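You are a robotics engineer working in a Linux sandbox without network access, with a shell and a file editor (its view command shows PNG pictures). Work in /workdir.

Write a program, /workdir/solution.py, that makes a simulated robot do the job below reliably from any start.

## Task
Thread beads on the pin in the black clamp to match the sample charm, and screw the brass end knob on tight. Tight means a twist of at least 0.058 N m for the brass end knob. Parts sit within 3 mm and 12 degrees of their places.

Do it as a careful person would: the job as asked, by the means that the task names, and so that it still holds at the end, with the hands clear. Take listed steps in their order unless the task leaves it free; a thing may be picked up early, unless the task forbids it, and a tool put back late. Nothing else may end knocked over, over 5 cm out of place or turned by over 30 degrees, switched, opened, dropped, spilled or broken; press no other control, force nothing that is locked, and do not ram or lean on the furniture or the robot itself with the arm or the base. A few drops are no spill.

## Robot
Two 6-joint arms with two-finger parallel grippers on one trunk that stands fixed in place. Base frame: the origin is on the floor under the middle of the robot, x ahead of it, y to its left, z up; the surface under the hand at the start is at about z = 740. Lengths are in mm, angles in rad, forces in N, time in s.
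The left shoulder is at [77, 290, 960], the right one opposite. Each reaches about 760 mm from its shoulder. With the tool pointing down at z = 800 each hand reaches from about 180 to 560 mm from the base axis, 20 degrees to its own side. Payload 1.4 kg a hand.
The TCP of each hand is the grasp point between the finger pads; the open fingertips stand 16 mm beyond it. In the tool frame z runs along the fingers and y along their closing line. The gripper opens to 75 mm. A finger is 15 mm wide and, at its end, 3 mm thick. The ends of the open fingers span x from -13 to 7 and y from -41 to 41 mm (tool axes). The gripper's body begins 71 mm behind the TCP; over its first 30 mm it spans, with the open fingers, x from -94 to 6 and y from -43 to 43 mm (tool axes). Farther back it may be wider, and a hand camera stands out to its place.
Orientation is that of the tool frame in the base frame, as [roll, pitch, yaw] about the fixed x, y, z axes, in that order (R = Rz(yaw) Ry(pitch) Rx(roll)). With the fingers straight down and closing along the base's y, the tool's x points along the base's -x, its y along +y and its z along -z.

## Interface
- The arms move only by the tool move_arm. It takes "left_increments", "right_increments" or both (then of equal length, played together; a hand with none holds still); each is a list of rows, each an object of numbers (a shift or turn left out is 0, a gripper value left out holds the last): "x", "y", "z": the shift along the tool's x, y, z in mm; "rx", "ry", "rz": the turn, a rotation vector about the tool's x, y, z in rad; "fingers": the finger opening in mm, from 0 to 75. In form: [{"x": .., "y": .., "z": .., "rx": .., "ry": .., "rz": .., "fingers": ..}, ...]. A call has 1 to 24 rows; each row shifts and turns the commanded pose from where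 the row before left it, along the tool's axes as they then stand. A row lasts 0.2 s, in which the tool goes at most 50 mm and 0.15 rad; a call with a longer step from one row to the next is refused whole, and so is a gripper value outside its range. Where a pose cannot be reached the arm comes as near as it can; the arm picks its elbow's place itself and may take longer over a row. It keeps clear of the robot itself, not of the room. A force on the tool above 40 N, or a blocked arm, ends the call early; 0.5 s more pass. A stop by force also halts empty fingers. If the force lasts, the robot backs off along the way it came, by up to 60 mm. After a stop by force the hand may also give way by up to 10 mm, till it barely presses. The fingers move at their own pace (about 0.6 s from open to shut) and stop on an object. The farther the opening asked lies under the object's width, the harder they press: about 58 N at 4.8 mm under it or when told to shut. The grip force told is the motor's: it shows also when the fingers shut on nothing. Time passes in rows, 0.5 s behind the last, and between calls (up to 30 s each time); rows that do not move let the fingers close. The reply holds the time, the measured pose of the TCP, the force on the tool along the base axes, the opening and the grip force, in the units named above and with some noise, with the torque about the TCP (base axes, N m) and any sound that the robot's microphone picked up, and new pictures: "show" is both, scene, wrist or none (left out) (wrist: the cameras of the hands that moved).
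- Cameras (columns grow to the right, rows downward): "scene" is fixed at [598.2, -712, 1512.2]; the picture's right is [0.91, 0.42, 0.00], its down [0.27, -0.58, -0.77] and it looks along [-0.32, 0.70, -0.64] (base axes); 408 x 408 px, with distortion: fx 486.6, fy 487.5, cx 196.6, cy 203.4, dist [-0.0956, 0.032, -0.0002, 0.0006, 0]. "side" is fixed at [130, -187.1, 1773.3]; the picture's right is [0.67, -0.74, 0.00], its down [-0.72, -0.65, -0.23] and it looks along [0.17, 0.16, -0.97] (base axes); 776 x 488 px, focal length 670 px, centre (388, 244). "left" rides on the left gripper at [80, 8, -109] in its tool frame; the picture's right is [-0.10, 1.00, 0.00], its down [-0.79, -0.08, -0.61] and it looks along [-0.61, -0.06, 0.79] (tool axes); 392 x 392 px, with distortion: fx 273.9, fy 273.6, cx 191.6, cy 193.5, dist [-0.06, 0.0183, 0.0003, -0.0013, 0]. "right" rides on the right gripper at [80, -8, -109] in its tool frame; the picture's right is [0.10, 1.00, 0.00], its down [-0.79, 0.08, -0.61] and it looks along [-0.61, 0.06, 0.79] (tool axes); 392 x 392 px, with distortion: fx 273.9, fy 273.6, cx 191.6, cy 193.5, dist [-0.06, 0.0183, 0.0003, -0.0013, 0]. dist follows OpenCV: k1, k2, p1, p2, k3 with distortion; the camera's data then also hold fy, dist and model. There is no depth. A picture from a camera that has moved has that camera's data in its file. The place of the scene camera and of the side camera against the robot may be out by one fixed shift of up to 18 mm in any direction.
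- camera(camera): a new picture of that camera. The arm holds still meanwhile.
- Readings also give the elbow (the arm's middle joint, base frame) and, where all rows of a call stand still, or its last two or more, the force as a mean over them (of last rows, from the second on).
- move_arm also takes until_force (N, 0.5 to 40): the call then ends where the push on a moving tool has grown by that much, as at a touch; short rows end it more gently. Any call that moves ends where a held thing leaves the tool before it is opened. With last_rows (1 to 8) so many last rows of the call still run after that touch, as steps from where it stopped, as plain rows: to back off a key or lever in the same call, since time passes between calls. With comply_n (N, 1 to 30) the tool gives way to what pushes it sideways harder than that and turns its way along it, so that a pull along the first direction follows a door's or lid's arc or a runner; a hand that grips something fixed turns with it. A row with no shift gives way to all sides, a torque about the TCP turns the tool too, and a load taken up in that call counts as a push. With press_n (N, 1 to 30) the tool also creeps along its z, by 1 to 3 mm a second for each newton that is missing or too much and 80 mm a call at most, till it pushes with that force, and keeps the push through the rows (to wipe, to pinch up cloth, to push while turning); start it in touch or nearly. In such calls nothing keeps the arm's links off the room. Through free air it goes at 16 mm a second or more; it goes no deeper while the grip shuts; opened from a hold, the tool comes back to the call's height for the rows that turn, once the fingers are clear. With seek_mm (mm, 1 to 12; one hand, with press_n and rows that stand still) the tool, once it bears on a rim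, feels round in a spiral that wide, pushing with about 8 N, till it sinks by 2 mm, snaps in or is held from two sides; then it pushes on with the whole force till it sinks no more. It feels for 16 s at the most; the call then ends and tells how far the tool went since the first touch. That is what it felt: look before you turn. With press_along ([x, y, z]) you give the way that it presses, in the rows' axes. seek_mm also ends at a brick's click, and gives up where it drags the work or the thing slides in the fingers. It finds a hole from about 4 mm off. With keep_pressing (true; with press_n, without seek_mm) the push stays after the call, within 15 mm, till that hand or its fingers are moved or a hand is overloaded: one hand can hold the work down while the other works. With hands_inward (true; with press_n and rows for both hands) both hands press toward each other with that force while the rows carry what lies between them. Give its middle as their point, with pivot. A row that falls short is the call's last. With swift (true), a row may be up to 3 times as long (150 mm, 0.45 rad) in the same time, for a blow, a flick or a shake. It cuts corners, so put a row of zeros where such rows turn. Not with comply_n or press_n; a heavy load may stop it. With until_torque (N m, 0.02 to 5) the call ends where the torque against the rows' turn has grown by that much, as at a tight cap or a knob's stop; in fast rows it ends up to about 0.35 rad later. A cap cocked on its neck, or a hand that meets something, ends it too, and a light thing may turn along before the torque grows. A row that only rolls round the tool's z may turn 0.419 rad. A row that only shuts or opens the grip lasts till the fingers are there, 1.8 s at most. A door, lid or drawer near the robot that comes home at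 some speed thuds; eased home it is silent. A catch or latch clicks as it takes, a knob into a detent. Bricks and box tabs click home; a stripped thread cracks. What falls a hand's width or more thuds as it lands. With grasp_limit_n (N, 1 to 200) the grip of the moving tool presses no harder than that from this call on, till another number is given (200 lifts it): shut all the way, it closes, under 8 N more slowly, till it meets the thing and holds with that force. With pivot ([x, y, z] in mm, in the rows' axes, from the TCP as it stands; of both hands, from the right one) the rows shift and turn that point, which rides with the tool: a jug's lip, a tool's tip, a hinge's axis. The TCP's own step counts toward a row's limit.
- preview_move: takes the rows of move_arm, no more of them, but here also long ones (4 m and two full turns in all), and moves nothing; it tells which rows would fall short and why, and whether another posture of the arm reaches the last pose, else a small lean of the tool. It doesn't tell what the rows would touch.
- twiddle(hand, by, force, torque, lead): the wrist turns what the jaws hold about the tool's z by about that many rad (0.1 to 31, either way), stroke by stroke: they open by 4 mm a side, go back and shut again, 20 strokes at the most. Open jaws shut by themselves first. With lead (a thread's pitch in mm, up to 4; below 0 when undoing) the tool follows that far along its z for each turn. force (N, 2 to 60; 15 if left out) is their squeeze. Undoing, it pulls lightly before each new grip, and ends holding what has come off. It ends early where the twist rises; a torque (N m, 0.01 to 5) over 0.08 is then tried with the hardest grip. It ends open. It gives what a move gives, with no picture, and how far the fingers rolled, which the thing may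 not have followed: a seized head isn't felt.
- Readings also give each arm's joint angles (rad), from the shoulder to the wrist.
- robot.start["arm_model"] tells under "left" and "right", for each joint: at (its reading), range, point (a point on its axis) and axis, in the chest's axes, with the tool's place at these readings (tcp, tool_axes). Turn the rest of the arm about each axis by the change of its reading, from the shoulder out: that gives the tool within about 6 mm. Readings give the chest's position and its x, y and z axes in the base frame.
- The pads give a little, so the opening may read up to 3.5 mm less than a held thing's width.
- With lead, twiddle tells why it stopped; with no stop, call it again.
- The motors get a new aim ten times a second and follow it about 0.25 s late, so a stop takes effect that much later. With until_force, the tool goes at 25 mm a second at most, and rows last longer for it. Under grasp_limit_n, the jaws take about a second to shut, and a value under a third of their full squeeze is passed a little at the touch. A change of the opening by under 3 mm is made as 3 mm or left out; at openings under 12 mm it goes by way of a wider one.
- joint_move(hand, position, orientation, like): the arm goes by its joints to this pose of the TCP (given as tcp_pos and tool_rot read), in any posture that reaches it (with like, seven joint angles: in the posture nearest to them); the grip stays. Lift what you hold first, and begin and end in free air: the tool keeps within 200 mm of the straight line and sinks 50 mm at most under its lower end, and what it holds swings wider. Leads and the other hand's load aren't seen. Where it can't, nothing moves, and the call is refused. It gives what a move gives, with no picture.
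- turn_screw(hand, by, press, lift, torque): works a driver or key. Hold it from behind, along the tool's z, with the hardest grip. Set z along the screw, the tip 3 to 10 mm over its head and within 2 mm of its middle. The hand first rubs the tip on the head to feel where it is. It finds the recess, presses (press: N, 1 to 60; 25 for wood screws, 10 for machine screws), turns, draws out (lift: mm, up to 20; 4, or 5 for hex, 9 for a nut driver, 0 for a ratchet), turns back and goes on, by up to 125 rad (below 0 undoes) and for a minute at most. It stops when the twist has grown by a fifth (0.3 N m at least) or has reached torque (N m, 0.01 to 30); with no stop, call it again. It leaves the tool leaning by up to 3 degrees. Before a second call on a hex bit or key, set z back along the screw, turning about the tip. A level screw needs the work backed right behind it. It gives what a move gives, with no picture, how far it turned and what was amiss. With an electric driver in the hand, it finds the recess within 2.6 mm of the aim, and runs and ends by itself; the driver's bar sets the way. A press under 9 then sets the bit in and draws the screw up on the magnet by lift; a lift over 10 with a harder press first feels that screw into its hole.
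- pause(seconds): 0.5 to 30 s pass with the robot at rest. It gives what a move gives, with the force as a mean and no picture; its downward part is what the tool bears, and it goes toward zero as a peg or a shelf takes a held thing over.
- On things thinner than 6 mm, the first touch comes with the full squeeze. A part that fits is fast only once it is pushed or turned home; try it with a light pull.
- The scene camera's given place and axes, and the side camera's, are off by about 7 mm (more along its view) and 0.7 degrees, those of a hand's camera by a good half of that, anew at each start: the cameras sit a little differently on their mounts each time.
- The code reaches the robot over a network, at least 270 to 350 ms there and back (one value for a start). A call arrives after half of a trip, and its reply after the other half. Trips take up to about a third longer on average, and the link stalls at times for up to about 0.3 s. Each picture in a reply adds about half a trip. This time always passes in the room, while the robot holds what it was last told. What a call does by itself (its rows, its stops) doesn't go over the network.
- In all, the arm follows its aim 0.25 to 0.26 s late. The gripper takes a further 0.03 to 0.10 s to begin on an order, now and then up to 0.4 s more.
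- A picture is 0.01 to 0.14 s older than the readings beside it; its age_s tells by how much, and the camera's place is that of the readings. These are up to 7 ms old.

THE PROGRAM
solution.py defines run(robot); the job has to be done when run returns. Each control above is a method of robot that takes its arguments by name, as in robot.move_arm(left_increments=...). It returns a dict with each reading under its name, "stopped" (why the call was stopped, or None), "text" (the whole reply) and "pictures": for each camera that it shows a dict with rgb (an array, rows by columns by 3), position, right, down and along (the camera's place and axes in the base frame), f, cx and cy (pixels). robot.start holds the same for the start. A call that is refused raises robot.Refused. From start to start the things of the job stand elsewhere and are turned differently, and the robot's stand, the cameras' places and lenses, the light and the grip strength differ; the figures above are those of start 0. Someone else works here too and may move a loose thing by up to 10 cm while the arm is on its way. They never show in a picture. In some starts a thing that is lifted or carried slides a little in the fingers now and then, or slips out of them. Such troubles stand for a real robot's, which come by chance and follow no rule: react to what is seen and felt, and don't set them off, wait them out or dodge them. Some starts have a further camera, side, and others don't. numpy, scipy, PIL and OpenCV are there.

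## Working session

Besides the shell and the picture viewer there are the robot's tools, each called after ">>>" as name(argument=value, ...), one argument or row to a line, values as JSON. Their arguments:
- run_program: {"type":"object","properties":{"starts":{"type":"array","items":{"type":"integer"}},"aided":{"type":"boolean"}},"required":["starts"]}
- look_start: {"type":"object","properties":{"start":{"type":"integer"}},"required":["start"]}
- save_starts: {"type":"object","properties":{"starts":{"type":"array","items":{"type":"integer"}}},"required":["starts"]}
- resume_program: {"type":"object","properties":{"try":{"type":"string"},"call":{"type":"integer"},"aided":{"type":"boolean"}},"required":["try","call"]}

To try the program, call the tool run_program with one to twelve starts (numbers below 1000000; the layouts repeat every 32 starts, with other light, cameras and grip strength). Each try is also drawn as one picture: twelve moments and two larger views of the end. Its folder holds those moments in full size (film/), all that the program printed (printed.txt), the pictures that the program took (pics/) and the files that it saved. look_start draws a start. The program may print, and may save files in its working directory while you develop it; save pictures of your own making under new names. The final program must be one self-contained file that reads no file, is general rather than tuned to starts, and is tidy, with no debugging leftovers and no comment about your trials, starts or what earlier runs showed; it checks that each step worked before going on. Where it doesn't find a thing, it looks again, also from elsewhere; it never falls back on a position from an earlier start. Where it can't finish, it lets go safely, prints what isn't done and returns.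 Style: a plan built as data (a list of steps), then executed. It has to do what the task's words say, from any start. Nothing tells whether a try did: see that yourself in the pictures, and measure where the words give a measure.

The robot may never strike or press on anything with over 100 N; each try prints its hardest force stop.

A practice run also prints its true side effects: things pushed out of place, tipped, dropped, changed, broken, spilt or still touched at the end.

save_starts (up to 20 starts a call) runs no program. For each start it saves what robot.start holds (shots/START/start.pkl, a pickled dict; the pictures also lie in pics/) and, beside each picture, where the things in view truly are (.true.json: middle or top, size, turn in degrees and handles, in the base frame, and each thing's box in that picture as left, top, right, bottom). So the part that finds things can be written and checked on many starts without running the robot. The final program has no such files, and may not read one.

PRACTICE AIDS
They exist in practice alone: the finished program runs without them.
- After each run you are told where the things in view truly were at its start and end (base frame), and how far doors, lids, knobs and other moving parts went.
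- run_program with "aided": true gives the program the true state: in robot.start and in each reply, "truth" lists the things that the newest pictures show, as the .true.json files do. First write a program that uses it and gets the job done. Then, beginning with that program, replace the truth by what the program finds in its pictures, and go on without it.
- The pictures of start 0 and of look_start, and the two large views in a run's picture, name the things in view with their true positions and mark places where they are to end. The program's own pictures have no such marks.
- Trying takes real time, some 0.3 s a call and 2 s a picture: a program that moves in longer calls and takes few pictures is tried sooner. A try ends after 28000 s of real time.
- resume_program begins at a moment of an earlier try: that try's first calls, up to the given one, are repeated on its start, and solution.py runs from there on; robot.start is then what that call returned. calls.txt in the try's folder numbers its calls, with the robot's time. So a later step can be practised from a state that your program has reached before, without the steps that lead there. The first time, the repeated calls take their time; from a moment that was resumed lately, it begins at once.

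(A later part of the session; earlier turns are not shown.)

```bash
cd /workdir; cat src/d_view.py src/e_world.py
```

```text
# ---------------------------------------------------------------- pictures

COLOURS = ("red", "teal", "blue", "gold", "cream")


def through_lens(lens, local):
    """Pixels of points given in a camera's axes."""
    depth = np.maximum(local[..., 2], 1.0)
    x, y = np.clip(local[..., 0] / depth, -2, 2), np.clip(local[..., 1] / depth, -2, 2)
    k1, k2, p1, p2, k3 = lens.get("dist", np.zeros(5))
    r = x * x + y * y
    gain = 1 + r * (k1 + r * (k2 + r * k3))
    return np.stack([lens["cx"] + lens["f"] * (x * gain + 2 * p1 * x * y + p2 * (r + 2 * x * x)),
                     lens["cy"] + lens.get("fy", lens["f"]) * (y * gain + p1 * (r + 2 * y * y) + 2 * p2 * x * y)], -1)


def sample(image, pixels, outside=None):
    """An image's values at pixels, between grid points too."""
    if image.ndim == 3:
        return np.stack([sample(image[..., k], pixels, outside) for k in range(image.shape[2])], -1)
    edge = {"mode": "nearest"} if outside is None else {"cval": outside}
    return map_coordinates(image, [pixels[..., 1], pixels[..., 0]], order=1, output=np.float32, **edge)


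def fill_hull(image, pixels, value):
    hull = cv2.convexHull(np.round(pixels * 8).astype(np.int32))
    cv2.fillConvexPoly(image, hull, value, shift=3)


def disc(radius):
    return cv2.getStructuringElement(cv2.MORPH_ELLIPSE, (2 * radius + 1, 2 * radius + 1))


def grown(mask, radius):
    return cv2.dilate(mask.astype(np.uint8), disc(radius)) > 0


def narrow(mask, width):
    """The bits of a mask that do not belong to a patch as wide as this."""
    return mask & ~grown(cv2.morphologyEx(mask.astype(np.uint8), cv2.MORPH_OPEN, np.ones((width, width), np.uint8)), 6)


@dataclass(eq=False)
class Blob:
    """A patch of one colour that may be a part."""
    view: "View"
    colour: str
    pixel: np.ndarray
    hull: np.ndarray
    on_board: bool
    yellowness: float

    @property
    def height(self):
        return (BOARD if self.on_board else TABLE) + 9

    @cached_property
    def bearing(self):
        return self.view.bearings(self.pixel[None])[0]

    def place(self):
        return self.view.on_level(self.pixel[None], self.height)[0]

    def size(self):
        """The diameter, in mm, of a disc that looks as large."""
        far = np.linalg.norm(self.place() - self.view.camera()[0])
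        return 2 * np.sqrt(cv2.contourArea(self.hull) / np.pi * self.bearing[2] ** 3) * far / self.view.lens["f"]


class View:
    """A hand camera's picture. Colours are log ratios to the table's, which shade does not change."""

    def __init__(self, arm, picture):
        self.arm, self.lens, self.opening = arm, picture, arm.opening
        self.rgb = np.asarray(picture["rgb"], np.float32)
        self.joints = arm.joints + arm.play

    def camera(self):
        return self.arm.camera(self.joints)

    def project(self, points):
        place, axes = self.camera()
        return through_lens(self.lens, (points - place) @ axes)

    def bearings(self, pixels):
        """Unit directions of pixels, in the camera's axes."""
        lens = self.lens
        matrix = np.array([[lens["f"], 0, lens["cx"]], [0, lens.get("fy", lens["f"]), lens["cy"]], [0, 0, 1]])
        flat = cv2.undistortPoints(np.asarray(pixels, float).reshape(-1, 1, 2), matrix,
                                   np.array(lens.get("dist", np.zeros(5)), float))[:, 0]
        return unit(np.column_stack([flat, np.ones(len(flat))]))

    def rays(self, pixels):
        return self.bearings(pixels) @ self.camera()[1].T

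    def on_level(self, pixels, height):
        """Where pixels' rays meet a level plane."""
        place, rays = self.camera()[0], self.rays(pixels)
        return place + rays * ((height - place[2]) / np.minimum(rays[:, 2], -0.02))[:, None]

    def hand_mask(self, margin, other=None):
        """Pixels that the camera's own hand covers, or nearly; or the other arm's, as it stands now."""
        mask = np.zeros(self.rgb.shape[:2], np.uint8)
        place, axes = other.pose() if other else self.arm.pose(self.joints)
        for piece in hand_pieces(round((other or self).opening))[:5]:
            between = piece[:, None] + np.linspace(0, 1, 4)[:, None, None, None] * (piece - piece[:, None])
            fill_hull(mask, self.project(place + between.reshape(-1, 3) @ axes.T), 1)
        return grown(mask, margin)

    @cached_property
    def free(self):
        return ~self.hand_mask(4)

    @cached_property
    def open(self):
        return ~self.hand_mask(1)

    @cached_property
    def slopes(self):
        """Slopes along columns and rows of the brightness and of two colour differences, over the brightness."""
        smooth = cv2.GaussianBlur(self.rgb, (0, 0), 0.7)
        planes = smooth @ np.array([[0.33, 1.5, 0], [0.34, -1.5, -1.5], [0.33, 0, 1.5]], np.float32)
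        bright = cv2.GaussianBlur(planes[..., 0], (0, 0), 5)[..., None] + 25
        return np.dstack(np.gradient(planes, axis=(1, 0))) / bright

    @cached_property
    def light(self):
        return cv2.GaussianBlur(self.rgb, (0, 0), 0.7).max(2)

    @cached_property
    def raw_tint(self):
        logs = np.log(cv2.GaussianBlur(self.rgb, (0, 0), 0.9) + 4)
        return logs[..., ::2] - logs[..., 1:2]

    @cached_property
    def tint(self):
        """How much redder, and how much bluer, than the table each pixel is."""
        red, blue = np.moveaxis(self.raw_tint - self.arm.table_tint, -1, 0)
        lost_green = np.where(self.rgb[..., 1] > 246, blue.clip(0), 0)      # green is the first to burn out
        return red - lost_green, blue - lost_green

    @cached_property
    def tones(self):
        """How much each pixel looks like each bead colour; cream and the table in deep shade differ only by degrees."""
        red, blue = self.tint
        cream = np.interp(red, (0.02, 0.14, 0.23, 0.3), (0, 1, 1, 0)) * (np.abs(blue) < 0.2)
        return {**self.masks, "cream": np.maximum(cream, self.white_specks)}

    @cached_property
    def white_specks(self):
        return narrow(self.rgb[..., :2].min(2) > 249, 45)

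    @cached_property
    def masks(self):
        """Which pixels have which colour."""
        red, blue = self.tint
        table = (red > -0.12) & (red < 0.05) & (np.abs(blue) < 0.16) & (self.light > 35) & self.free
        bright = np.median(self.light[table]) if table.any() else 150.0
        lit = self.light > 0.14 * bright
        masks = {"red": (red > 0.58) & (blue > -0.3),
                 "teal": (red < -0.2) & (blue < 0.3),
                 "blue": (blue > 0.3) & (red < 0.1) & (blue > 0.3 + red),
                 "gold": (blue < -0.2) & (blue < -0.08 - 1.25 * red),
                 "cream": (red > 0.055) & (red < 0.22) & (blue > -0.14) & (blue < 0.13) & (self.light > 0.3 * bright),
                 "board": (red > 0.22) & (red < 0.58) & (blue < 0.05) & (blue > -0.08 - 1.25 * red)}
        masks = {name: mask & lit for name, mask in masks.items()}
        masks["cream"] |= self.white_specks
        masks["gold"] |= narrow(masks["board"], 17) & grown(masks["gold"], 2)
        return {**masks, "table": table, "black": (self.light < 0.42 * bright) & (red > -0.02) & (red < 0.2) & (blue > 0)}

    @cached_property
    def blobs(self):
        """The bead-sized patches of colour that lie whole on the table or a board."""
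        found = []
        for colour in COLOURS:
            mask = self.masks[colour].astype(np.uint8)
            if colour in ("gold", "cream"):
                mask = cv2.morphologyEx(cv2.morphologyEx(mask, cv2.MORPH_CLOSE, disc(2)), cv2.MORPH_OPEN, disc(2))
            for contour in cv2.findContours(mask, cv2.RETR_EXTERNAL, cv2.CHAIN_APPROX_SIMPLE)[0]:
                blob = self.blob(colour, cv2.convexHull(contour)) if 20 < cv2.contourArea(contour) < 4000 else None
                if blob and 9 < blob.size() < 30 and in_work_area(blob.place()):
                    found.append(blob)
        return found

    def blob(self, colour, hull):
        moments = cv2.moments(hull)
        inside = cv2.fillConvexPoly(np.zeros(self.light.shape, np.uint8), hull, 1)
        near = grown(inside, 3)
        ring = grown(inside, 6) & ~near & self.free
        length, width = sorted(cv2.minAreaRect(hull)[1], reverse=True)
        cut = near[[0, -1]].any() or near[:, [0, -1]].any() or not self.open[inside > 0].all()
        if cut or length > 2.1 * width + 2 or ring.sum() < 10:
            return None
        table, board = self.masks["table"][ring].mean(), self.masks["board"][ring].mean()
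        if table + board < 0.62:
            return None
        yellowness = self.arm.table_tint[1] - np.percentile(self.raw_tint[inside > 0, 1], 25)
        return Blob(self, colour, np.array([moments["m10"], moments["m01"]]) / moments["m00"], hull,
                    board > 0.55 * table, yellowness)


def in_work_area(points):
    return ((points[..., :2] > WORK_AREA[0]) & (points[..., :2] < WORK_AREA[1])).all(-1)


def table_tint(views):
    """The table's colour to this camera: the commonest in the middle of the work area."""
    grid = box(np.arange(280, 600, 8), np.arange(-220, 220, 8), [TABLE])
    tints = []
    for view in views:
        pixels = view.project(grid)
        seen = sample(view.free & (view.light > 50) & (view.light < 250), pixels, 0) > 0.9
        tints.append(sample(view.raw_tint, pixels[seen]))
    tints = np.vstack(tints)
    alike = np.abs(tints[:, 0] - np.percentile(tints[:, 0], 15)) < 0.045
    return np.median(tints[alike], axis=0)


# ---------------------------------------------------------------- learning the arms' errors

TIP_MARKS = np.array([[5.6, -39.0, 12.6], [5.6, 39.0, 12.6]])   # the open fingertips' ends, as seen
ERROR_SPREAD = np.r_[deg([0.5, 0.6, 0.6, 2.5, 1.5, 2.0]), [12, 8, 8], deg([0.6] * 3), [4, 4, 4]]


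def fingertips(views):
    """Pixels of the two open fingertips, from pictures in which only the fingers stand still."""
    arm = views[0].arm
    brightest = np.sort([view.rgb[..., 1] for view in views], axis=0)[-2]
    tips = []
    for column, row in through_lens(views[0].lens, (TIP_MARKS - arm.camera_place) @ arm.camera_axes).astype(int):
        patch = brightest[row - 24:row + 30, column - 30:column + 30]
        dark, light = np.percentile(patch, 3), np.percentile(patch, 65)
        cover = np.clip((light - patch) / (light - dark) * 1.6 - 0.3, 0, 1)
        _, labels = cv2.connectedComponents((cover > 0.5).astype(np.uint8))
        cover *= cv2.dilate((labels == np.bincount(labels[-1], cover[-1] > 0.5).argmax()).astype(np.uint8), disc(2))
        above = np.cumsum(cover.sum(1))
        cover *= np.clip((60 - above) / np.maximum(cover.sum(1), 1e-3) + 1, 0, 1)[:, None]
        rows, columns = np.indices(cover.shape)
        tips.append([column - 30 + np.average(columns, weights=cover), row - 24 + np.average(rows, weights=cover)])
    return np.array(tips)


def calibrate(arms, views, wanted, widths=(40, 30, 20, 14, 10, 7, 5)):
    """Choose the arms' errors so that all pictures agree on where the parts and the fingertips are."""
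    own = {arm: [view for view in views if view.arm is arm] for arm in arms}
    blobs = {arm: [blob for view in own[arm] for blob in view.blobs if wanted(blob)] for arm in arms}
    tips = {arm: fingertips([view for view in own[arm] if view.opening == WIDE]) for arm in arms}
    every = [blob for arm in arms for blob in blobs[arm]]
    pairs = np.array([(i, j) for (i, a), (j, b) in itertools.combinations(enumerate(every), 2)
                      if a.colour == b.colour and a.view is not b.view]).reshape(-1, 2)
    if len(pairs) < 20:
        raise Trouble("too few beads are in sight")
    joints = {arm: np.array([blob.view.joints for blob in blobs[arm]]).reshape(-1, 6) for arm in arms}
    bearings = {arm: np.array([blob.bearing for blob in blobs[arm]]).reshape(-1, 3) for arm in arms}
    heights = np.array([blob.height for blob in every])
    middle = {arm: inverse(arm.side, np.array([380, 150 * arm.side, 850]), aim(0, 0)) for arm in arms}

    def places(errors):
        starts, rays = [], []
        for arm, part in zip(arms, errors.reshape(len(arms), -1)):
            arm.errors = part
            place, axes = arm.camera(joints[arm])
            starts.append(place)
            rays.append(np.einsum("nij,nj->ni", axes, bearings[arm]))
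        starts, rays = np.vstack(starts), np.vstack(rays)
        far = (heights - starts[:, 2]) / rays[:, 2]
        return (starts + far[:, None] * rays)[:, :2], far / -rays[:, 2] / 450

    def misfit(errors, chosen, weights):
        spots = places(errors)[0]
        terms = [((spots[chosen[:, 0]] - spots[chosen[:, 1]]) * weights[:, None]).ravel()]
        for arm in arms:
            place, axes = arm.mount()
            terms += [arm.errors / ERROR_SPREAD,
                      (arm.pose(middle[arm])[0] - forward(arm.side, middle[arm])[0]) / 5,
                      (through_lens(own[arm][0].lens, (TIP_MARKS - place) @ axes) - tips[arm]).ravel() / 0.4]
        return np.concatenate(terms)

    errors = np.concatenate([arm.errors for arm in arms])
    for width in widths:
        spots, blur = places(errors)
        apart = np.linalg.norm(spots[pairs[:, 0]] - spots[pairs[:, 1]], axis=1)
        scatter = np.hypot(blur[pairs[:, 0]], blur[pairs[:, 1]])
        kept = apart < 3 * width
        weights = 1 / (1 + (apart / width) ** 2) / np.hypot(scatter, width / 4) / 2
        errors = least_squares(misfit, errors, args=(pairs[kept], weights[kept]), max_nfev=2,
                               x_scale=np.tile(ERROR_SPREAD, len(arms))).x
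    places(errors)


# ---------------------------------------------------------------- where things are

BOARD_HALF = np.array([52.0, 76.0])
PEGS = box((-24, 24), (-48, 0, 48), [0])[:, :2]
CLAMP = ((box((-18, 18), np.linspace(-24, 24, 7), [6]), 6), (box((-9, 0, 9), (-24, 24), [6]), 6),     # balls that fill it
         (box((-7, 7), (-14, 0, 14), [24]), 12), (box([0], (-41, 41), [1]), 5))
LEEWAY = 20.0                           # room round a travelling arm
SIGHT_LINE = turn(1, deg(-23)) @ UP     # in tool axes, from the camera past the fingertips


@dataclass(eq=False)
class Part:
    """A loose bead or the knob."""
    colour: str
    middle: np.ndarray
    size: float = 0.0            # as it looks from afar
    yellowness: float = 0.0
    shape: Shape = None          # known once it has been seen from close by
    axes: np.ndarray = None      # the third runs along the hole
    tried: list = field(default_factory=list)    # grips that have been tried where it lies

    @property
    def is_upright(self):
        return self.axes[2, 2] > 0.999


def upright(spots, heights):
    """Points at each of the heights over each spot."""
    spots = np.asarray(spots, float)[..., None, :2]
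    return np.concatenate(np.broadcast_arrays(spots[..., :1], spots[..., 1:], np.reshape(heights, (-1, 1))), -1)


def votes(views, images, points):
    """The mean, over the views that see them, of what the images show at each row of points."""
    total, count = 0.0, 0.0
< truncated lines 326-328 >
....free, pixels, 0)
        total = total + (sample(image, pixels, 0) * seen).sum(-1)
        count = count + seen.sum(-1)
    return total / (count + points.shape[-2])


def best_column(views, signs, around=None):
    """The spot that the views agree on best, and how well. A sign is an image per view and the heights at which it shows."""
    spot = WORK_AREA.mean(0) if around is None else around
    spans = [(np.ptp(WORK_AREA, axis=0) / 2, 5.0)] if around is None else []
    for span, step in spans + [((8, 8), 1.0)]:
        spots = spot + box(np.arange(-span[0], span[0], step), np.arange(-span[1], span[1], step), [0])[:, :2]
        score = 1.0
        for images, heights in signs:
            blurred = [cv2.GaussianBlur(image.astype(np.float32), (0, 0), 1 + 0.3 * step) for image in images]
            score = score * votes(views, blurred, upright(spots, heights))
        spot = spots[score.argmax()]
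    return spot, score.max()


def thin_lines(view):
    """Where a picture shows a thin line that is darker than both its sides."""
    logs = np.log(cv2.GaussianBlur(view.rgb[..., 2], (0, 0), 0.7) + 10)
    return np.clip(cv2.morphologyEx(logs, cv2.MORPH_BLACKHAT, disc(4)) / 0.5, 0, 1)


def bead_colours(view):
    """Where a picture shows bead colours in patches as wide as a bead."""
    mask = narrow(np.any([view.masks[colour] for colour in COLOURS], axis=0), 31).astype(np.uint8)
    return cv2.morphologyEx(cv2.morphologyEx(mask, cv2.MORPH_CLOSE, disc(2)), cv2.MORPH_OPEN, disc(3))


@lru_cache(None)
def hand_faces(opening):
    return [np.unique(ConvexHull(piece).equations.round(4), axis=0) for piece in hand_pieces(opening)]


@lru_cache(None)
def hand_points(opening):
    """Points that fill the hand, in tool axes."""
    grid = box(np.arange(-110, 111, 22), np.arange(-55, 56, 22), np.arange(-183, 20, 22))
    outside = np.min([(grid @ faces[:, :3].T + faces[:, 3]).max(1) for faces in hand_faces(opening)], axis=0)
    return np.vstack([grid[(outside < 6) & (outside > -20)], *hand_pieces(opening)[:2]])


class World:
    """What stands on the table, and how far an arm keeps from it."""

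    def __init__(self, arms):
        self.arms = arms
        self.pin = self.sample = None
        self.stack_top = COLLAR
        self.boards, self.parts = [], []
        self.bare_spots = np.zeros((0, 2))

    def other(self, arm):
        return self.arms[arm is self.arms[0]]

    def find_fixtures(self, views):
        black = [cv2.dilate((view.masks["black"] & view.free).astype(np.uint8), disc(4)) for view in views]
        self.pin, pin_score = best_column(views, [([thin_lines(view) for view in views], np.linspace(COLLAR + 15, PIN_TIP - 8, 5)),
                                                  (black, [TABLE + 18])], self.pin)
        self.sample, sample_score = best_column(views, [([bead_colours(view) for view in views],
                                                         np.linspace(COLLAR, PIN_TIP - 20, 5))], self.sample)
        if pin_score < 0.12:
            raise Trouble("the pin in its clamp is not in sight")
        if sample_score < 0.3:
            raise Trouble("the sample charm is not in sight")

    def find_boards(self, views):
        step = 2.0
        xs, ys = (np.arange(*span, step) for span in WORK_AREA.T)
        cells = box(xs, ys, [BOARD])[:, None]
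        wood = votes(views, [view.masks["board"] for view in views], cells)
        table = votes(views, [view.masks["table"] for view in views], cells)
        mask = ((wood > 0.15) & (wood > table)).reshape(len(xs), len(ys)).astype(np.uint8)
        mask = cv2.morphologyEx(cv2.morphologyEx(mask, cv2.MORPH_CLOSE, disc(3)), cv2.MORPH_OPEN, disc(3))
        self.boards = []
        for contour in cv2.findContours(mask, cv2.RETR_EXTERNAL, cv2.CHAIN_APPROX_SIMPLE)[0]:
            corners = cv2.boxPoints(cv2.minAreaRect(contour))[:, ::-1] * step + WORK_AREA[0]
            short, long = sorted(np.diff(corners[:3], axis=0), key=np.linalg.norm)
            if np.abs(np.linalg.norm([short, long], axis=1) - 2 * BOARD_HALF).max() < 25:
                self.boards.append((corners.mean(0), unit(np.array([short, long]))))

    def find_bare_spots(self, views):
        """Places in the middle of the table that have nothing round them."""
        spots = box(np.arange(270, 571, 30), np.arange(-270, 271, 30), [TABLE])
        rings = spots[:, None] + np.vstack([radius * turn(2, deg(np.arange(0, 360, 30)))[:, :, 0] for radius in (12, 36)])
        bare = votes(views, [view.masks["table"] for view in views], rings) > 0.5
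        self.bare_spots = spots[bare & (self.floor(rings, 5) == TABLE).all(1), :2]

    def free_spots(self, without):
        """The bare spots with the most room round them, now that parts may have come or gone."""
        things = [(self.pin, 60), (self.sample, 50)] + [(part.middle[:2], 10) for part in self.parts if part is not without]
        room = np.min([np.linalg.norm(self.bare_spots - place, axis=1) - radius for place, radius in things], axis=0)
        return self.bare_spots[room > min(45, 0.8 * room.max(initial=0))]

    def floor(self, points, margin=0.0):
        """The height of the table or the board under points; above everything while nothing is known."""
        height = np.full(points.shape[:-1], TABLE if self.pin is not None else SAMPLE_TOP + 25)
        for middle, axes in self.boards:
            height[(np.abs((points[..., :2] - middle) @ axes.T) < BOARD_HALF + margin).all(-1)] = BOARD
        return height

    def is_loose(self, blob):
        """Whether a blob is neither a bit of the clamp nor of a charm."""
        place, camera = blob.place(), blob.view.camera()[0]
        if (np.abs(place[:2] - self.pin) < (26, 56)).all() or np.linalg.norm(place[:2] - self.sample) < 36:
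            return False
        columns = np.vstack([upright(self.sample, np.arange(TABLE + 15, SAMPLE_TOP, 6)),
                             upright(self.pin, np.arange(COLLAR, self.stack_top, 6))])
        return np.linalg.norm(np.cross(columns - camera, unit(place - camera)), axis=1).min() > 17

    def find_parts(self, views):
        """Gather the blobs that several views agree on, and note those that are not known yet."""
        blobs = [blob for view in views for blob in view.blobs if self.is_loose(blob)]
        places = np.array([blob.place() for blob in blobs]).reshape(-1, 3)
        colours = np.array([blob.colour for blob in blobs])
        apart = np.linalg.norm(places[:, None, :2] - places[:, :2], axis=-1)
        alike, left = (apart < 10) & (colours[:, None] == colours), np.ones(len(blobs), bool)
        while (alike & left)[left].sum(1).max(initial=0) >= 2:
            first = ((alike & left).sum(1) * left).argmax()
            group = np.flatnonzero(alike[first] & left)
            new = Part(colours[first], np.median(places[group], axis=0), np.median([blobs[i].size() for i in group]),
                       np.median([blobs[i].yellowness for i in group]))
            if not any(part.colour == new.colour and np.linalg.norm(part.middle - new.middle) < 14 for part in self.parts):
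                self.parts.append(new)
            left &= ~(apart[first] < np.where(colours == colours[first], 24, 14))

    def obstacles(self, arm, without):
        """Balls (x, y, z, radius) that cover the things, with the room that each needs."""
        groups = [(box([BEAM_FRONT - 12], np.arange(-400, 401, 20), [BEAM_TOP - 12]), 20)]
        if self.pin is not None:
            groups += [(np.r_[self.pin, TABLE] + places, radius) for places, radius in CLAMP]
            groups += [(upright(self.sample, np.linspace(TABLE + 20, SAMPLE_TOP - 9, 12)), 16),
                       (upright(self.sample + 22 * turn(2, deg(np.arange(0, 360, 45)))[:, :2, 0], [TABLE + 10]), 20)]
            if "pin" not in without:
                groups += [(upright(self.pin, np.arange(self.stack_top - 8, COLLAR - 8, -12)), 15),
                           (upright(self.pin, np.arange(PIN_TIP - 1, self.stack_top, -8)), 7)]
        groups += [(part.middle, 12) for part in self.parts if part not in without]
        groups += [(upright(middle + PEGS @ axes, [BOARD + 3]), 6) for middle, axes in self.boards]
        other = self.other(arm)
        if other not in without:
            links, (place, axes) = chain(other.side, other.joints)[0], other.pose()
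            groups += [(np.linspace(*links[2:4], 5), 74), (links[5], 55),
                       (place + hand_points(round(other.opening)) @ axes.T - 10 * UP, 22)]
        return np.vstack([np.pad(np.reshape(points, (-1, 3)), ((0, 0), (0, 1)), constant_values=radius)
                          for points, radius in groups])

    def clearance(self, arm, joints, opening=None, without=(), graze=False):
        """The room to spare round the arm at each row of joint readings; below zero it is too near something.

        With graze, fingertips that just clear the ground count as clear.
        """
        opening = round(arm.opening if opening is None else opening)
        balls = self.obstacles(arm, without)
        links, tcp, axes = chain(arm.side, joints + sag(joints) + arm.errors[:6])
        tcp = tcp + arm.errors[6:9]
        local = (balls[:, :3] - tcp[:, None]) @ axes
        room = [((local @ faces[:, :3].T + faces[:, 3]).max(-1) - balls[:, 3]).min(-1) for faces in hand_faces(opening)]
        for point, radius in [*((point, 50) for point in np.linspace(*links[2:4], 5)[1:]), (links[5], 40)]:
            apart = np.linalg.norm(balls[:, :3] - (point + arm.errors[6:9])[:, None], axis=-1)
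            room.append((apart - balls[:, 3]).min(-1) - radius)
        corners = np.vstack(hand_pieces(opening))
        points = tcp[:, None] + corners @ axes.swapaxes(1, 2)
        ground = np.maximum((points[..., 0] < BEAM_FRONT + 5) * (BEAM_TOP + 5), self.floor(points, 4))
        over = points[..., 2] - ground - np.where(corners[:, 2] > 0, 0, 4)
        room.append(np.where(graze & (corners[:, 2] > 0) & (over > 0.5), np.inf, over).min(-1))
        return np.min(room, axis=0)

    def route(self, arm, goal, without=()):
        """Joint waypoints from where the arm is to goal that keep clear of everything."""
        pair = np.array([arm.joints, goal])
        ends, slack = arm.pose(pair)[0], np.minimum(self.clearance(arm, pair, without=without), 7) - 2
        random = np.random.default_rng(0)

        def is_clear(start, end, growth):
            """Whether the joints can go straight; the room asked grows with the distance from the route's ends."""
            far = np.linalg.norm(np.diff(forward(arm.side, np.linspace(start, end, 5))[0], axis=0), axis=1).sum()
            path = np.linspace(start, end, int(far / 10 + np.abs(end - start).max() / 0.08) + 2)
            away = np.linalg.norm(arm.pose(path)[0][:, None] - ends, axis=-1)
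            needed = np.minimum((slack + growth * away).min(1), LEEWAY)
            return all((self.clearance(arm, path[some], without=without) >= needed[some]).all()
                       for some in (slice(0, None, 5), slice(None)))

        def exits(joints, growth, count):
            place, axes = arm.pose(joints)
            ways = np.array([UP, UP, -axes[:, 2], -axes[:, 2] * (1, 1, 0)])[np.arange(count) % 4]
            shifts = unit(random.normal(size=(count, 3)) * random.uniform(0.05, 0.9, (count, 1)) + ways)
            tips = np.outer(random.normal(0.1, 0.2, count), np.cross(place - shoulder(arm.side), UP) / 450)
            vias = arm.solve(place + shifts * random.uniform(20, 230, (count, 1)), Rotation.from_rotvec(tips).as_matrix() @ axes)
            vias = vias[joint_room(vias) > 0.05]
            vias = vias[self.clearance(arm, vias, without=without) > LEEWAY] if len(vias) else vias
            return [joints] + [via for via in vias if is_clear(joints, via, growth)]

        if is_clear(*pair, 0.2):
            return pair[1:]
        for growth, count in ((0.2, 70), (0.07, 250), (0.015, 250)):
            paths = [np.array([pair[0], out, back, pair[1]])
                     for out, back in itertools.product(*(exits(joints, growth, count) for joints in pair))]
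            paths.sort(key=lambda path: np.linalg.norm(np.diff(path, axis=0) * (4, 4, 3, 2, 2, 1), axis=1).sum())
            for path in paths[:60] + paths[60::max(1, len(paths) // 150)]:
                if is_clear(path[1], path[2], growth):
                    return np.array([b for a, b in itertools.pairwise(path) if np.any(a != b)])
        raise Trouble(f"the {arm.name} arm has no clear way")

    def in_sight(self, arm, joints, target):
        """For rows of joint readings: whether nothing stands between the camera and target."""
        balls = self.obstacles(arm, ())
        balls = balls[np.linalg.norm(balls[:, :3] - target, axis=1) > balls[:, 3] + 14] + (0, 0, 0, 4)
        line = target + np.linspace(0.06, 1, 20)[:, None, None] * (arm.camera(joints)[0] - target)
        return (np.linalg.norm(line[..., None, :] - balls[:, :3], axis=-1) > balls[:, 3]).all((0, 2))

    def viewpoints(self, arm, target, yaw, pitch, distance, aside=0.0, latitude=deg(75)):
        """Yields joint readings for a look at target and how far they are from the wish, the nearest first.

        aside rolls the hand out of the level; latitude is how far the yaw may differ.
        """
        changes = box(np.linspace(-latitude, latitude, 13), deg(np.arange(-30, 61, 6)), np.arange(0, 260, 20))
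        cost = np.linalg.norm(changes / (latitude / 3, deg(15), 50), axis=1)
        yaws, pitches, distances = (changes + (yaw, pitch, distance)).T
        axes = aim(yaws, pitches) @ turn(0, aside)
        held = arm.mount()[0] * (1, 0, 1) + np.outer(distances, SIGHT_LINE)
        options = arm.solve(target - np.einsum("nij,nj->ni", axes, held), axes)
        if self.sample is not None and target[2] > COLLAR and np.linalg.norm(target[:2] - self.sample) > 30:
            behind = (self.sample - target[:2]) @ turn(2, yaws)[:, :2, :2]
            cost = cost + 2 * ((behind[:, 0] > 0) & (np.abs(behind[:, 1]) < 40))
        order = np.argsort(cost)
        order = order[joint_room(options[order]) > deg(3)]
        for first in range(0, len(order), 100):
            some = order[first:first + 100]
            good = (self.clearance(arm, options[some]) > LEEWAY - 2) & self.in_sight(arm, options[some], target)
            if good.any():
                yield options[some[good][0]], cost[some[good][0]]

    def route_to_view(self, arm, *wish, **options):
        """Joint waypoints to the best of the viewpoints that the arm can get to."""
        for joints, _ in itertools.islice(self.viewpoints(arm, *wish, **options), 5):
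            with suppress(Trouble):
                return self.route(arm, joints)
        raise Trouble(f"the {arm.name} hand finds no place to look from")


def heading(arm, point):
    """The yaw of the line from the arm's shoulder to point."""
    return np.arctan2(point[1] - shoulder(arm.side)[1], point[0] - shoulder(arm.side)[0])
```

```bash
cd /workdir; cat src/f_fit.py
```

```text
# ---------------------------------------------------------------- measuring a part from close by

def along(axis, spin=0.0):
    """Axes whose third is the given unit vector: upright ones, spun and then tipped over the shortest way."""
    hinge = np.cross(UP, axis) + [1e-9, 0, 0]
    return Rotation.from_rotvec(unit(hinge) * np.arccos(np.clip(axis[2], -1, 1))).as_matrix() @ turn(2, spin)


def outline(view, shape, middle, axes, count=48):
    """Pixels evenly spread round a shape's outline, and the outward normals there."""
    ring = cv2.convexHull(view.project(middle + shape.corners @ axes.T).astype(np.float32))[:, 0]
    ring = np.vstack([ring, ring[:1]])
    run = np.r_[0, np.cumsum(np.linalg.norm(np.diff(ring, axis=0), axis=1))]
    at = np.linspace(0, run[-1], count, endpoint=False) + [[-1], [0], [1]]
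    before, pixels, after = np.stack([np.interp(at % run[-1], run, values) for values in ring.T], -1)
    return pixels, unit(after - before)[:, ::-1] * (1, -1)


def edge_strength(view, pixels, normals):
    """How fast the colour changes across the normals, as a share of the brightness per pixel."""
    slope = sample(view.slopes, pixels).reshape(pixels.shape[:-1] + (2, 3))
    return np.linalg.norm((slope * normals[..., None]).sum(-2), axis=-1)


def edge_score(view, pixels, normals):
    """From 0 to 1: how clearly a sharp edge, rather than mere shading, runs through each pixel."""
    inner, strength, outer = (edge_strength(view, pixels + step * normals, normals) for step in (-2.5, 0, 2.5))
    strength = np.maximum(strength - 0.4 * (inner + outer), 0)
    return strength / (strength + 0.03)


def snap(view, pixels, normals, span, colour=None):
    """The whole-pixel shift that lays an outline best on the picture's edges, with the colour inside it."""
    shifts = box(*[np.arange(-span, span + 1)] * 2, [0])[:, :2]
    moved = pixels + shifts[:, None]
    score, seen = edge_score(view, moved, normals), sample(view.open, moved, 0)
    if colour:
        inside, outside = (sample(view.tones[colour], moved + step * normals) for step in (-3, 3))
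        score = score + 0.3 * (inside - outside)
    return shifts[((seen * score).sum(1) / (seen.sum(1) + 2)).argmax()]


def edges(view, pixels, normals, span):
    """How far along each normal the nearest clear edge lies, and how much each may be trusted."""
    steps = np.arange(-span - 1, span + 1.01, 0.25)
    line = pixels[:, None] + steps[:, None] * normals[:, None]
    strength = edge_strength(view, line, normals[:, None])
    rows, peak = np.arange(len(pixels)), (strength * np.exp(-0.5 * (steps / span) ** 2))[:, 4:-4].argmax(1) + 4
    near = peak[:, None] + np.arange(-4, 5)
    bump = np.maximum(strength[rows[:, None], near] - 0.6 * strength[rows, peak, None], 0) + 1e-9
    trust = strength[rows, peak] / (strength[rows, peak] + 0.04) * (sample(view.open, line, 0).min(1) > 0.5)
    return (bump * steps[near]).sum(1) / bump.sum(1), trust


def fit_outline(view, pixels, normals):
    """Shift and swell an outline onto the edges; returns the shift, the swell and each point's misfit and trust."""
    design, change = np.column_stack([normals, np.ones(len(normals))]), np.zeros(3)
    for span in (2.0, 1.25):
        offsets, trust = edges(view, pixels + change[:2] + change[2] * normals, normals, span)
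        offsets = offsets + design @ change
        for _ in range(4):
            weighed = design.T * trust / (1 + ((offsets - design @ change) / (0.3 * span)) ** 2)
            change = np.linalg.solve(weighed @ design + np.diag([0.01, 0.01, 2.0]), weighed @ offsets)
    return change[:2], change[2], offsets - design @ change, trust


def colour_spot(view, colour, point, span):
    """The pixel near point's where a bead-sized patch of the colour lies, and how fully it fills it."""
    pixel = view.project(point)
    scale = view.lens["f"] / np.linalg.norm(point - view.camera()[0])
    mask = (view.tones[colour] * view.open).astype(np.float32)
    inner, outer = (disc(int(round(radius * scale))).astype(np.float32) for radius in (10, 14))
    core = cv2.filter2D(mask, -1, inner) / inner.sum()
    score = core - 0.8 * (cv2.filter2D(mask, -1, outer) - core * inner.sum()) / (outer.sum() - inner.sum())
    rows, columns = np.indices(mask.shape)
    apart = np.hypot(columns - pixel[0], rows - pixel[1]) / (span * scale)
    score = np.where(apart < 1, cv2.GaussianBlur(score, (0, 0), 2) - 0.05 * apart ** 2, -1)
    row, column = np.unravel_index(score.argmax(), score.shape)
    return np.array([column, row], float), score.max()


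def moved_to(view, point, pixel):
    """The point as far from the camera that shows at pixel."""
    place = view.camera()[0]
    return place + view.rays(pixel[None])[0] * np.linalg.norm(point - place)


def place_in(view, shape, middle, axes, span, colour=None, hidden=None):
    """Lay a shape on a picture near middle; returns where it then lies and how ill it fits."""
    pixels, normals = outline(view, shape, middle, axes)
    if hidden is not None:
        shown = sample(hidden, pixels) < 0.5
        if shown.sum() < 10:
            return middle, 1.0
        pixels, normals = pixels[shown], normals[shown]
    shift = snap(view, pixels, normals, span, colour)
    fine, swell, misfit, trust = fit_outline(view, pixels + shift, normals)
    seen = sample(view.open, pixels + shift, 0)
    fault = (trust * np.minimum((misfit + 0.4 * swell) ** 2, 1) + (seen - trust).clip(0) * 0.3).sum() / (seen.sum() + 1e-3)
    return moved_to(view, middle, view.project(middle) + shift + fine), fault if seen.mean() > 0.3 else 1.0


def colour_fault(view, colour, shape, middle, axes):
    """How far the colour fails to stop at a shape's outline."""
    pixels, normals = outline(view, shape, middle, axes)
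    inside, outside = (sample(view.masks[colour], pixels + step * normals).mean() for step in (-2.5, 3))
    return 1 - inside + outside


def hole_evidence(view, shape, middle, axes):
    """For hole axes (n by 3): how much dark area, in square mm, a picture shows where the hole would be."""
    ring, normals = outline(view, shape, middle, axes.T if shape is CUBE else np.eye(3))
    inside = np.zeros(view.light.shape, np.uint8)
    fill_hull(inside, ring - 0.7 * normals, 1)
    light = view.light * inside
    dark = inside * view.open * (1 - light / (cv2.morphologyEx(light, cv2.MORPH_CLOSE, disc(6)) + 1))
    across = unit(np.cross(axes, [0.6, 0.8, 1e-3]))
    angles = np.arange(16)[:, None] * np.pi * (3 - np.sqrt(5))
    spokes = (np.cos(angles) * across[:, None] + np.sin(angles) * np.cross(axes, across)[:, None])
    spokes *= HOLE * np.sqrt((np.arange(16)[:, None] + 0.5) / 16)
    total = 0.0
    for end in (-1,) if shape is KNOB else (-1, 1):
        mouths = middle + end * (shape.below - 0.3) * axes
        pixels = view.project(mouths[:, None] + spokes)
        facing = (unit(view.camera()[0] - mouths) * end * axes).sum(1).clip(0)
        total = total + np.pi * HOLE ** 2 * facing * ((sample(dark, pixels) - 0.2) * sample(view.open, pixels, 0)).mean(1)
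    return total


def outline_evidence(view, shape, middle, axes):
    """For hole axes (n by 3) of a nearly round shape: how well its outline in a picture suits each."""
    radius = shape.reach(np.linspace(-1, 1, 21)).mean()
    pixels, normals = outline(view, Shape("ball", 0, 0, 0, ball(radius, -radius, radius)), middle, np.eye(3))
    offsets, trust = edges(view, pixels, normals, 1.5)
    steps = (view.rays(pixels + normals) - view.rays(pixels)) * np.linalg.norm(middle - view.camera()[0])
    misfit = radius + offsets * np.linalg.norm(steps, axis=1) - shape.reach(axes @ unit(steps).T)
    design, weights = np.column_stack([normals, np.ones(len(normals))]), np.tile(trust, (len(axes), 1))
    for _ in range(3):
        normal = np.einsum("dk,ki,kj->dij", weights, design, design) + np.diag([0.01, 0.01, 3])
        left = misfit - np.linalg.solve(normal, ((weights * misfit) @ design)[..., None])[..., 0] @ design.T
        weights = trust / (1 + (left / 0.2) ** 2)
    return -0.15 * (trust * np.log1p((left / 0.2) ** 2)).sum(1)


def cone(axis, step, count):
    """Unit vectors on a grid round axis."""
    grid = box(*[np.arange(-count, count + 1) * step] * 2, [1])
    return unit(grid) @ along(axis).T


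def directions(step):
    """Unit vectors spread evenly all round."""
    heights = np.linspace(1, -1, int(4 * np.pi / step ** 2))
    angles = np.arange(len(heights)) * np.pi * (3 - np.sqrt(5))
    radii = np.sqrt(1 - heights ** 2)
    return np.column_stack([radii * np.cos(angles), radii * np.sin(angles), heights])


def hole_axis(views, middles, shape):
    """The axis of a round bead or the knob. Upright is taken unless the pictures clearly speak against it."""
    def evidence(axes):
        return sum(hole_evidence(view, shape, middle, axes) + outline_evidence(view, shape, middle, axes)
                   for view, middle in zip(views, middles))

    options = directions(deg(6))
    options = cone(options[evidence(options).argmax()], deg(1.5), 4)
    scores = evidence(np.vstack([options, UP]))
    axis = options[scores[:-1].argmax()]
    if shape is not KNOB and axis[2] < 0:
        axis = -axis
    DEBUG.append((np.degrees(np.arccos(axis[2])), scores.max() - scores[-1]))
    return UP if axis[2] > np.cos(deg(14)) or scores.max() - scores[-1] < 1.5 else axis


DEBUG = []


def recognise(views, middles, colour, shapes):
    """The shape and axes that best fit a part seen near middles in the views; also its place in each, and the misfit."""
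    def best(shape, options, starts, span):
        fits = []
        for axes in options:
            places, faults = zip(*(place_in(view, shape, middle, axes, span, colour) for view, middle in zip(views, starts)))
            stray = np.mean([colour_fault(view, colour, shape, place, axes) for view, place in zip(views, places)])
            fits.append((np.mean(faults) + 0.3 * stray, shape, axes, places))
        return min(fits, key=lambda fit: fit[0])

    def refined(shape):
        lying = [along(turn(2, yaw)[:, 0]) for yaw in deg(np.arange(0, 180, 12))]
        options = {CUBE: turn(2, deg(np.arange(0, 90, 9))), BARREL: [np.eye(3), *lying]}.get(shape, [np.eye(3)])
        fit = best(shape, options, middles, 5)
        for step in deg([4, 2, 1]):
            _, _, axes, places = fit
            if shape is CUBE:
                fit = best(shape, turn(2, np.array([-step, 0, step])) @ axes, places, 0)
            elif shape is BARREL and axes[2, 2] < 0.9:
                fit = best(shape, map(along, cone(axes[:, 2], step, 1)), places, 0)
        return fit

    fault, shape, axes, places = min(map(refined, shapes), key=lambda fit: fit[0])
    if shape is CUBE:
        evidence = sum(hole_evidence(view, shape, place, axes.T) for view, place in zip(views, places))
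        axes = np.roll(axes, 2 - (evidence + (0, 0, 1)).argmax(), axis=1)
    elif shape is not BARREL:
        fault, shape, axes, places = best(shape, [along(hole_axis(views, places, shape))], places, 0)
    return shape, axes, places, fault


def meet(views, points, near, spread):
    """Where the lines of sight to points meet, given that it is within about spread of near; and how far each misses it."""
    total = np.diag(1 / np.broadcast_to(spread, 3) ** 2.0)
    pull, flats = total @ near, []
    for view, point in zip(views, points):
        ray = unit(point - view.camera()[0])
        flats.append(np.eye(3) - np.outer(ray, ray))
        total, pull = total + flats[-1] / 0.25 ** 2, pull + flats[-1] @ point / 0.25 ** 2
    found = np.linalg.solve(total, pull)
    return found, np.array([np.linalg.norm(flat @ (point - found)) for flat, point in zip(flats, points)])


def brass_ridge(view, grid, scale):
    """For rows of pixels a quarter apart across the pin: how brassy each is, and how much more so than both its sides."""
    logs = np.log(sample(cv2.GaussianBlur(view.rgb, (0, 0), 0.6), grid) + 10)
    brass = cv2.blur(logs @ np.float32([0.35, 0.35, -1.2]), (int(6 * scale) | 1, 1))
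    gap = int(12 * scale)
    return brass, np.minimum(brass - np.roll(brass, gap, 1), brass - np.roll(brass, -gap, 1)) * sample(view.open, grid, 0)


def bare_pin(view, middle):
    """How clearly a picture shows the bare pin round about middle."""
    scale = view.lens["f"] / np.linalg.norm(middle - view.camera()[0])
    line = view.project(middle + np.arange(-4, 3)[:, None] * UP)
    side = unit(line[-1] - line[0])[::-1] * (1, -1)
    ridge = brass_ridge(view, line[:, None] + np.arange(-10 * scale, 10 * scale, 0.25)[:, None] * side, scale)[1]
    return np.clip(ridge / 0.3, -1, 1)[:, int(12 * scale):-int(12 * scale)].mean(0).max()


def pin_tip_in(view, tip, foot, span):
    """Where the pin's tip lies in a picture, as a point near tip, and how clearly it shows; the pin is bare down to foot."""
    scale = view.lens["f"] / np.linalg.norm(tip - view.camera()[0])
    start, way = view.project(tip), unit(view.project(foot) - view.project(tip))
    side = np.array([way[1], -way[0]])
    bare = min(np.linalg.norm(view.project(foot) - start), 30 * scale)
    reach = int(span * scale)
    downs, acrosses = np.arange(-reach - 12, reach + bare + 1), np.arange(-reach - 8, reach + 8.1, 0.25)
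    grid = start + downs[:, None, None] * way + acrosses[:, None] * side
    brass, ridge = brass_ridge(view, grid, scale)
    level = np.clip(ridge / 0.25, -0.3, 1)
    sums = np.cumsum(level + 0.2 * np.clip(ridge, 0, 1), axis=0)
    length, rows = int(max(bare - 2, 4)), np.arange(11, 2 * reach + 13)
    near = min(length, 10)
    score = ((sums[rows + length] - sums[rows]) / length + (sums[rows + near] - sums[rows]) / near) / 2 - (sums[rows] - sums[rows - 8]) / 8
    score -= 0.2 * (downs[rows, None] ** 2 + acrosses ** 2) / reach ** 2
    row, column = np.unravel_index(score[:, 32:-32].argmax(), score[:, 32:-32].shape)
    clarity, row, column = score[row, column + 32], rows[row], column + 32
    columns = column + np.arange(-int(12 * scale), int(12 * scale) + 1)
    strip = brass[row + 2:row + 1 + length, columns]
    strip = strip - np.linspace(strip[:, 0], strip[:, -1], len(columns)).T
    weights = np.maximum(strip - 0.35 * strip.max(1, keepdims=True), 0) + 1e-6
    middles, runs = weights @ acrosses[columns] / weights.sum(1), np.arange(len(weights)) + 1.5
    trust = np.clip(ridge[row + 2:row + 1 + length, column] / 0.3, 0.01, 1)
    design, line = np.column_stack([np.ones(len(runs)), runs]), np.array([np.median(middles), 0])
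    for _ in range(3):
        weighed = design.T * trust / (1 + ((middles - design @ line) / 0.3) ** 2)
        line = np.linalg.solve(weighed @ design + np.diag([0, 60]), weighed @ middles)
    profile = ridge[row - 4:row + 6, column]
    share = np.clip(profile / max(np.median(profile[-4:]), 0.05), 0, 1)
    end = downs[row + 3] + 0.5 - share[:-2].sum() + 0.8 * scale
    return moved_to(view, tip, start + end * way + line[0] * side), clarity


def seen_aside(view, part, middle, axes, way, hidden, rise):
    """How far along way, and how far up, a half hidden part lies from middle in a picture; and how well it shows."""
    pixels, normals = outline(view, part.shape, middle, axes, 64)
    shown = sample(hidden, pixels) < 0.5
    pixels, normals = pixels[shown], normals[shown]
    colour, black = view.masks[part.colour], view.masks["black"]
    slopes = view.project(middle + np.array([way, UP])) - view.project(middle)
    steps = box(np.arange(-7, 7.01, 0.1), np.arange(-1, 1.01, 0.1) * rise, [0])[:, :2]
    moved = pixels + (steps @ slopes)[:, None]
    strength = edge_strength(view, moved, normals)
    score = strength / (strength + 0.05)
    if part.colour == "cream":
        score = score * (1 - sample(black, moved - 1.5 * normals))
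    else:
        inside, outside = (sample(colour, moved + step * normals) for step in (-1.5, 2.5))
        score = score * (0.3 + 0.7 * inside) * (1 - 0.5 * outside) + 0.1 * (inside - outside)
    score = score.sum(1) / (len(pixels) + 4) - (steps / (45, 4.7 * rise)) ** 2 @ (1, 1)
    step, design = steps[score.argmax()], normals @ slopes.T
    for span in (1.5, 1.0):
        moved = pixels + step @ slopes
        offsets, trust = edges(view, moved, normals, span)
        offsets = offsets + design @ step
        if part.colour == "cream":
            trust = trust * (1 - sample(black, moved - 2 * normals))
        else:
            trust = trust * sample(colour, moved - 2.5 * normals) * (1 - 0.8 * sample(black, moved + 2 * normals))
        for _ in range(4):
            weighed = design.T * trust / (1 + ((offsets - design @ step) / (0.3 * span)) ** 2)
            step = np.linalg.solve(weighed @ design + np.diag([0.01, 0.7 / rise ** 2]), weighed @ offsets)
    return step, score.max()


def rise_between(before, after, point):
    """By how much the thing at point has risen between two pictures taken from one place."""
    upward = before.project(point + UP) - before.project(point)
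    scale = before.lens["f"] / np.linalg.norm(point - before.camera()[0])
    patch, field = (cv2.getRectSubPix(view.rgb, (2 * int(span * scale) + 1,) * 2, tuple(view.project(point)))
                    for view, span in ((before, 11), (after, 23)))
    misfit = cv2.matchTemplate(field, patch, cv2.TM_SQDIFF_NORMED)
    shift = np.array(cv2.minMaxLoc(misfit)[2]) - len(misfit) // 2
    return shift @ upward / (upward @ upward)


def front_colours(view, middle):
    """How much each colour shows on the side of an upright column that faces the camera, at middle's height."""
    toward = unit((view.camera()[0] - middle) * (1, 1, 0))
    pixels = view.project(middle + 7.5 * toward + box(range(-3, 4), range(-3, 4), [0])[:, :2] @ [np.cross(UP, toward), UP])
    return np.array([sample(view.tones[colour], pixels, 0).mean() for colour in COLOURS])


def flank_fit(view, shape, middle, colour):
    """Lay the flanks of a threaded bead on a picture near middle; returns where it lies and how ill it fits."""
    hidden = np.zeros(view.light.shape, np.uint8)
    fill_hull(hidden, view.project(middle + box((-30, 30), (-4.5, 4.5), [0])[:, :2] @ [UP, unit(np.cross(UP, middle - view.camera()[0]))]), 1)
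    spins = turn(2, deg(np.arange(0, 90, 9))) if shape is CUBE else [np.eye(3)]
    return min((place_in(view, shape, middle, axes, 3, colour, hidden) for axes in spins), key=lambda fit: fit[1])


def read_charm(views, knob):
    """The colours and shapes of the beads under a charm's knob, from the bottom up; the knob is near that place."""
    spots = [colour_spot(view, "gold", knob, 20) for view in views]
    if min(fill for _, fill in spots) < 0.1:
        raise Trouble("the charm's knob is not in sight")
    places = [place_in(view, KNOB, moved_to(view, knob, pixel), np.eye(3), 4, "gold")[0] for view, (pixel, _) in zip(views, spots)]
    tops, room, beads = np.array(places) - KNOB.below * UP, knob[2] - KNOB.below - COLLAR, []
    while room > CUBE.below:
        shown = np.mean([front_colours(view, top - 9 * UP) for view, top in zip(views, tops)], axis=0)
        colour = COLOURS[shown.argmax()] if shown.max() > 0.4 else "cream"      # which may burn out to white
        fits = {shape: [flank_fit(view, shape, top - shape.above * UP, colour) for view, top in zip(views, tops)]
                for shape in BEAD_SHAPES}
        faults = {shape: np.mean([fault for _, fault in fit]) for shape, fit in fits.items()}
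        shape = min(faults, key=faults.get)
        DEBUG.append((np.sort(shown)[-2:], np.sort(list(faults.values()))[:2]))
        if faults[shape] > 0.4:
            raise Trouble("a bead of the charm does not show clearly")
        beads.insert(0, (colour, shape))
        tops = (np.array([place for place, _ in fits[shape]]) - shape.below * UP + tops - (shape.above + shape.below) * UP) / 2
        room -= shape.above + shape.below
    return beads
```

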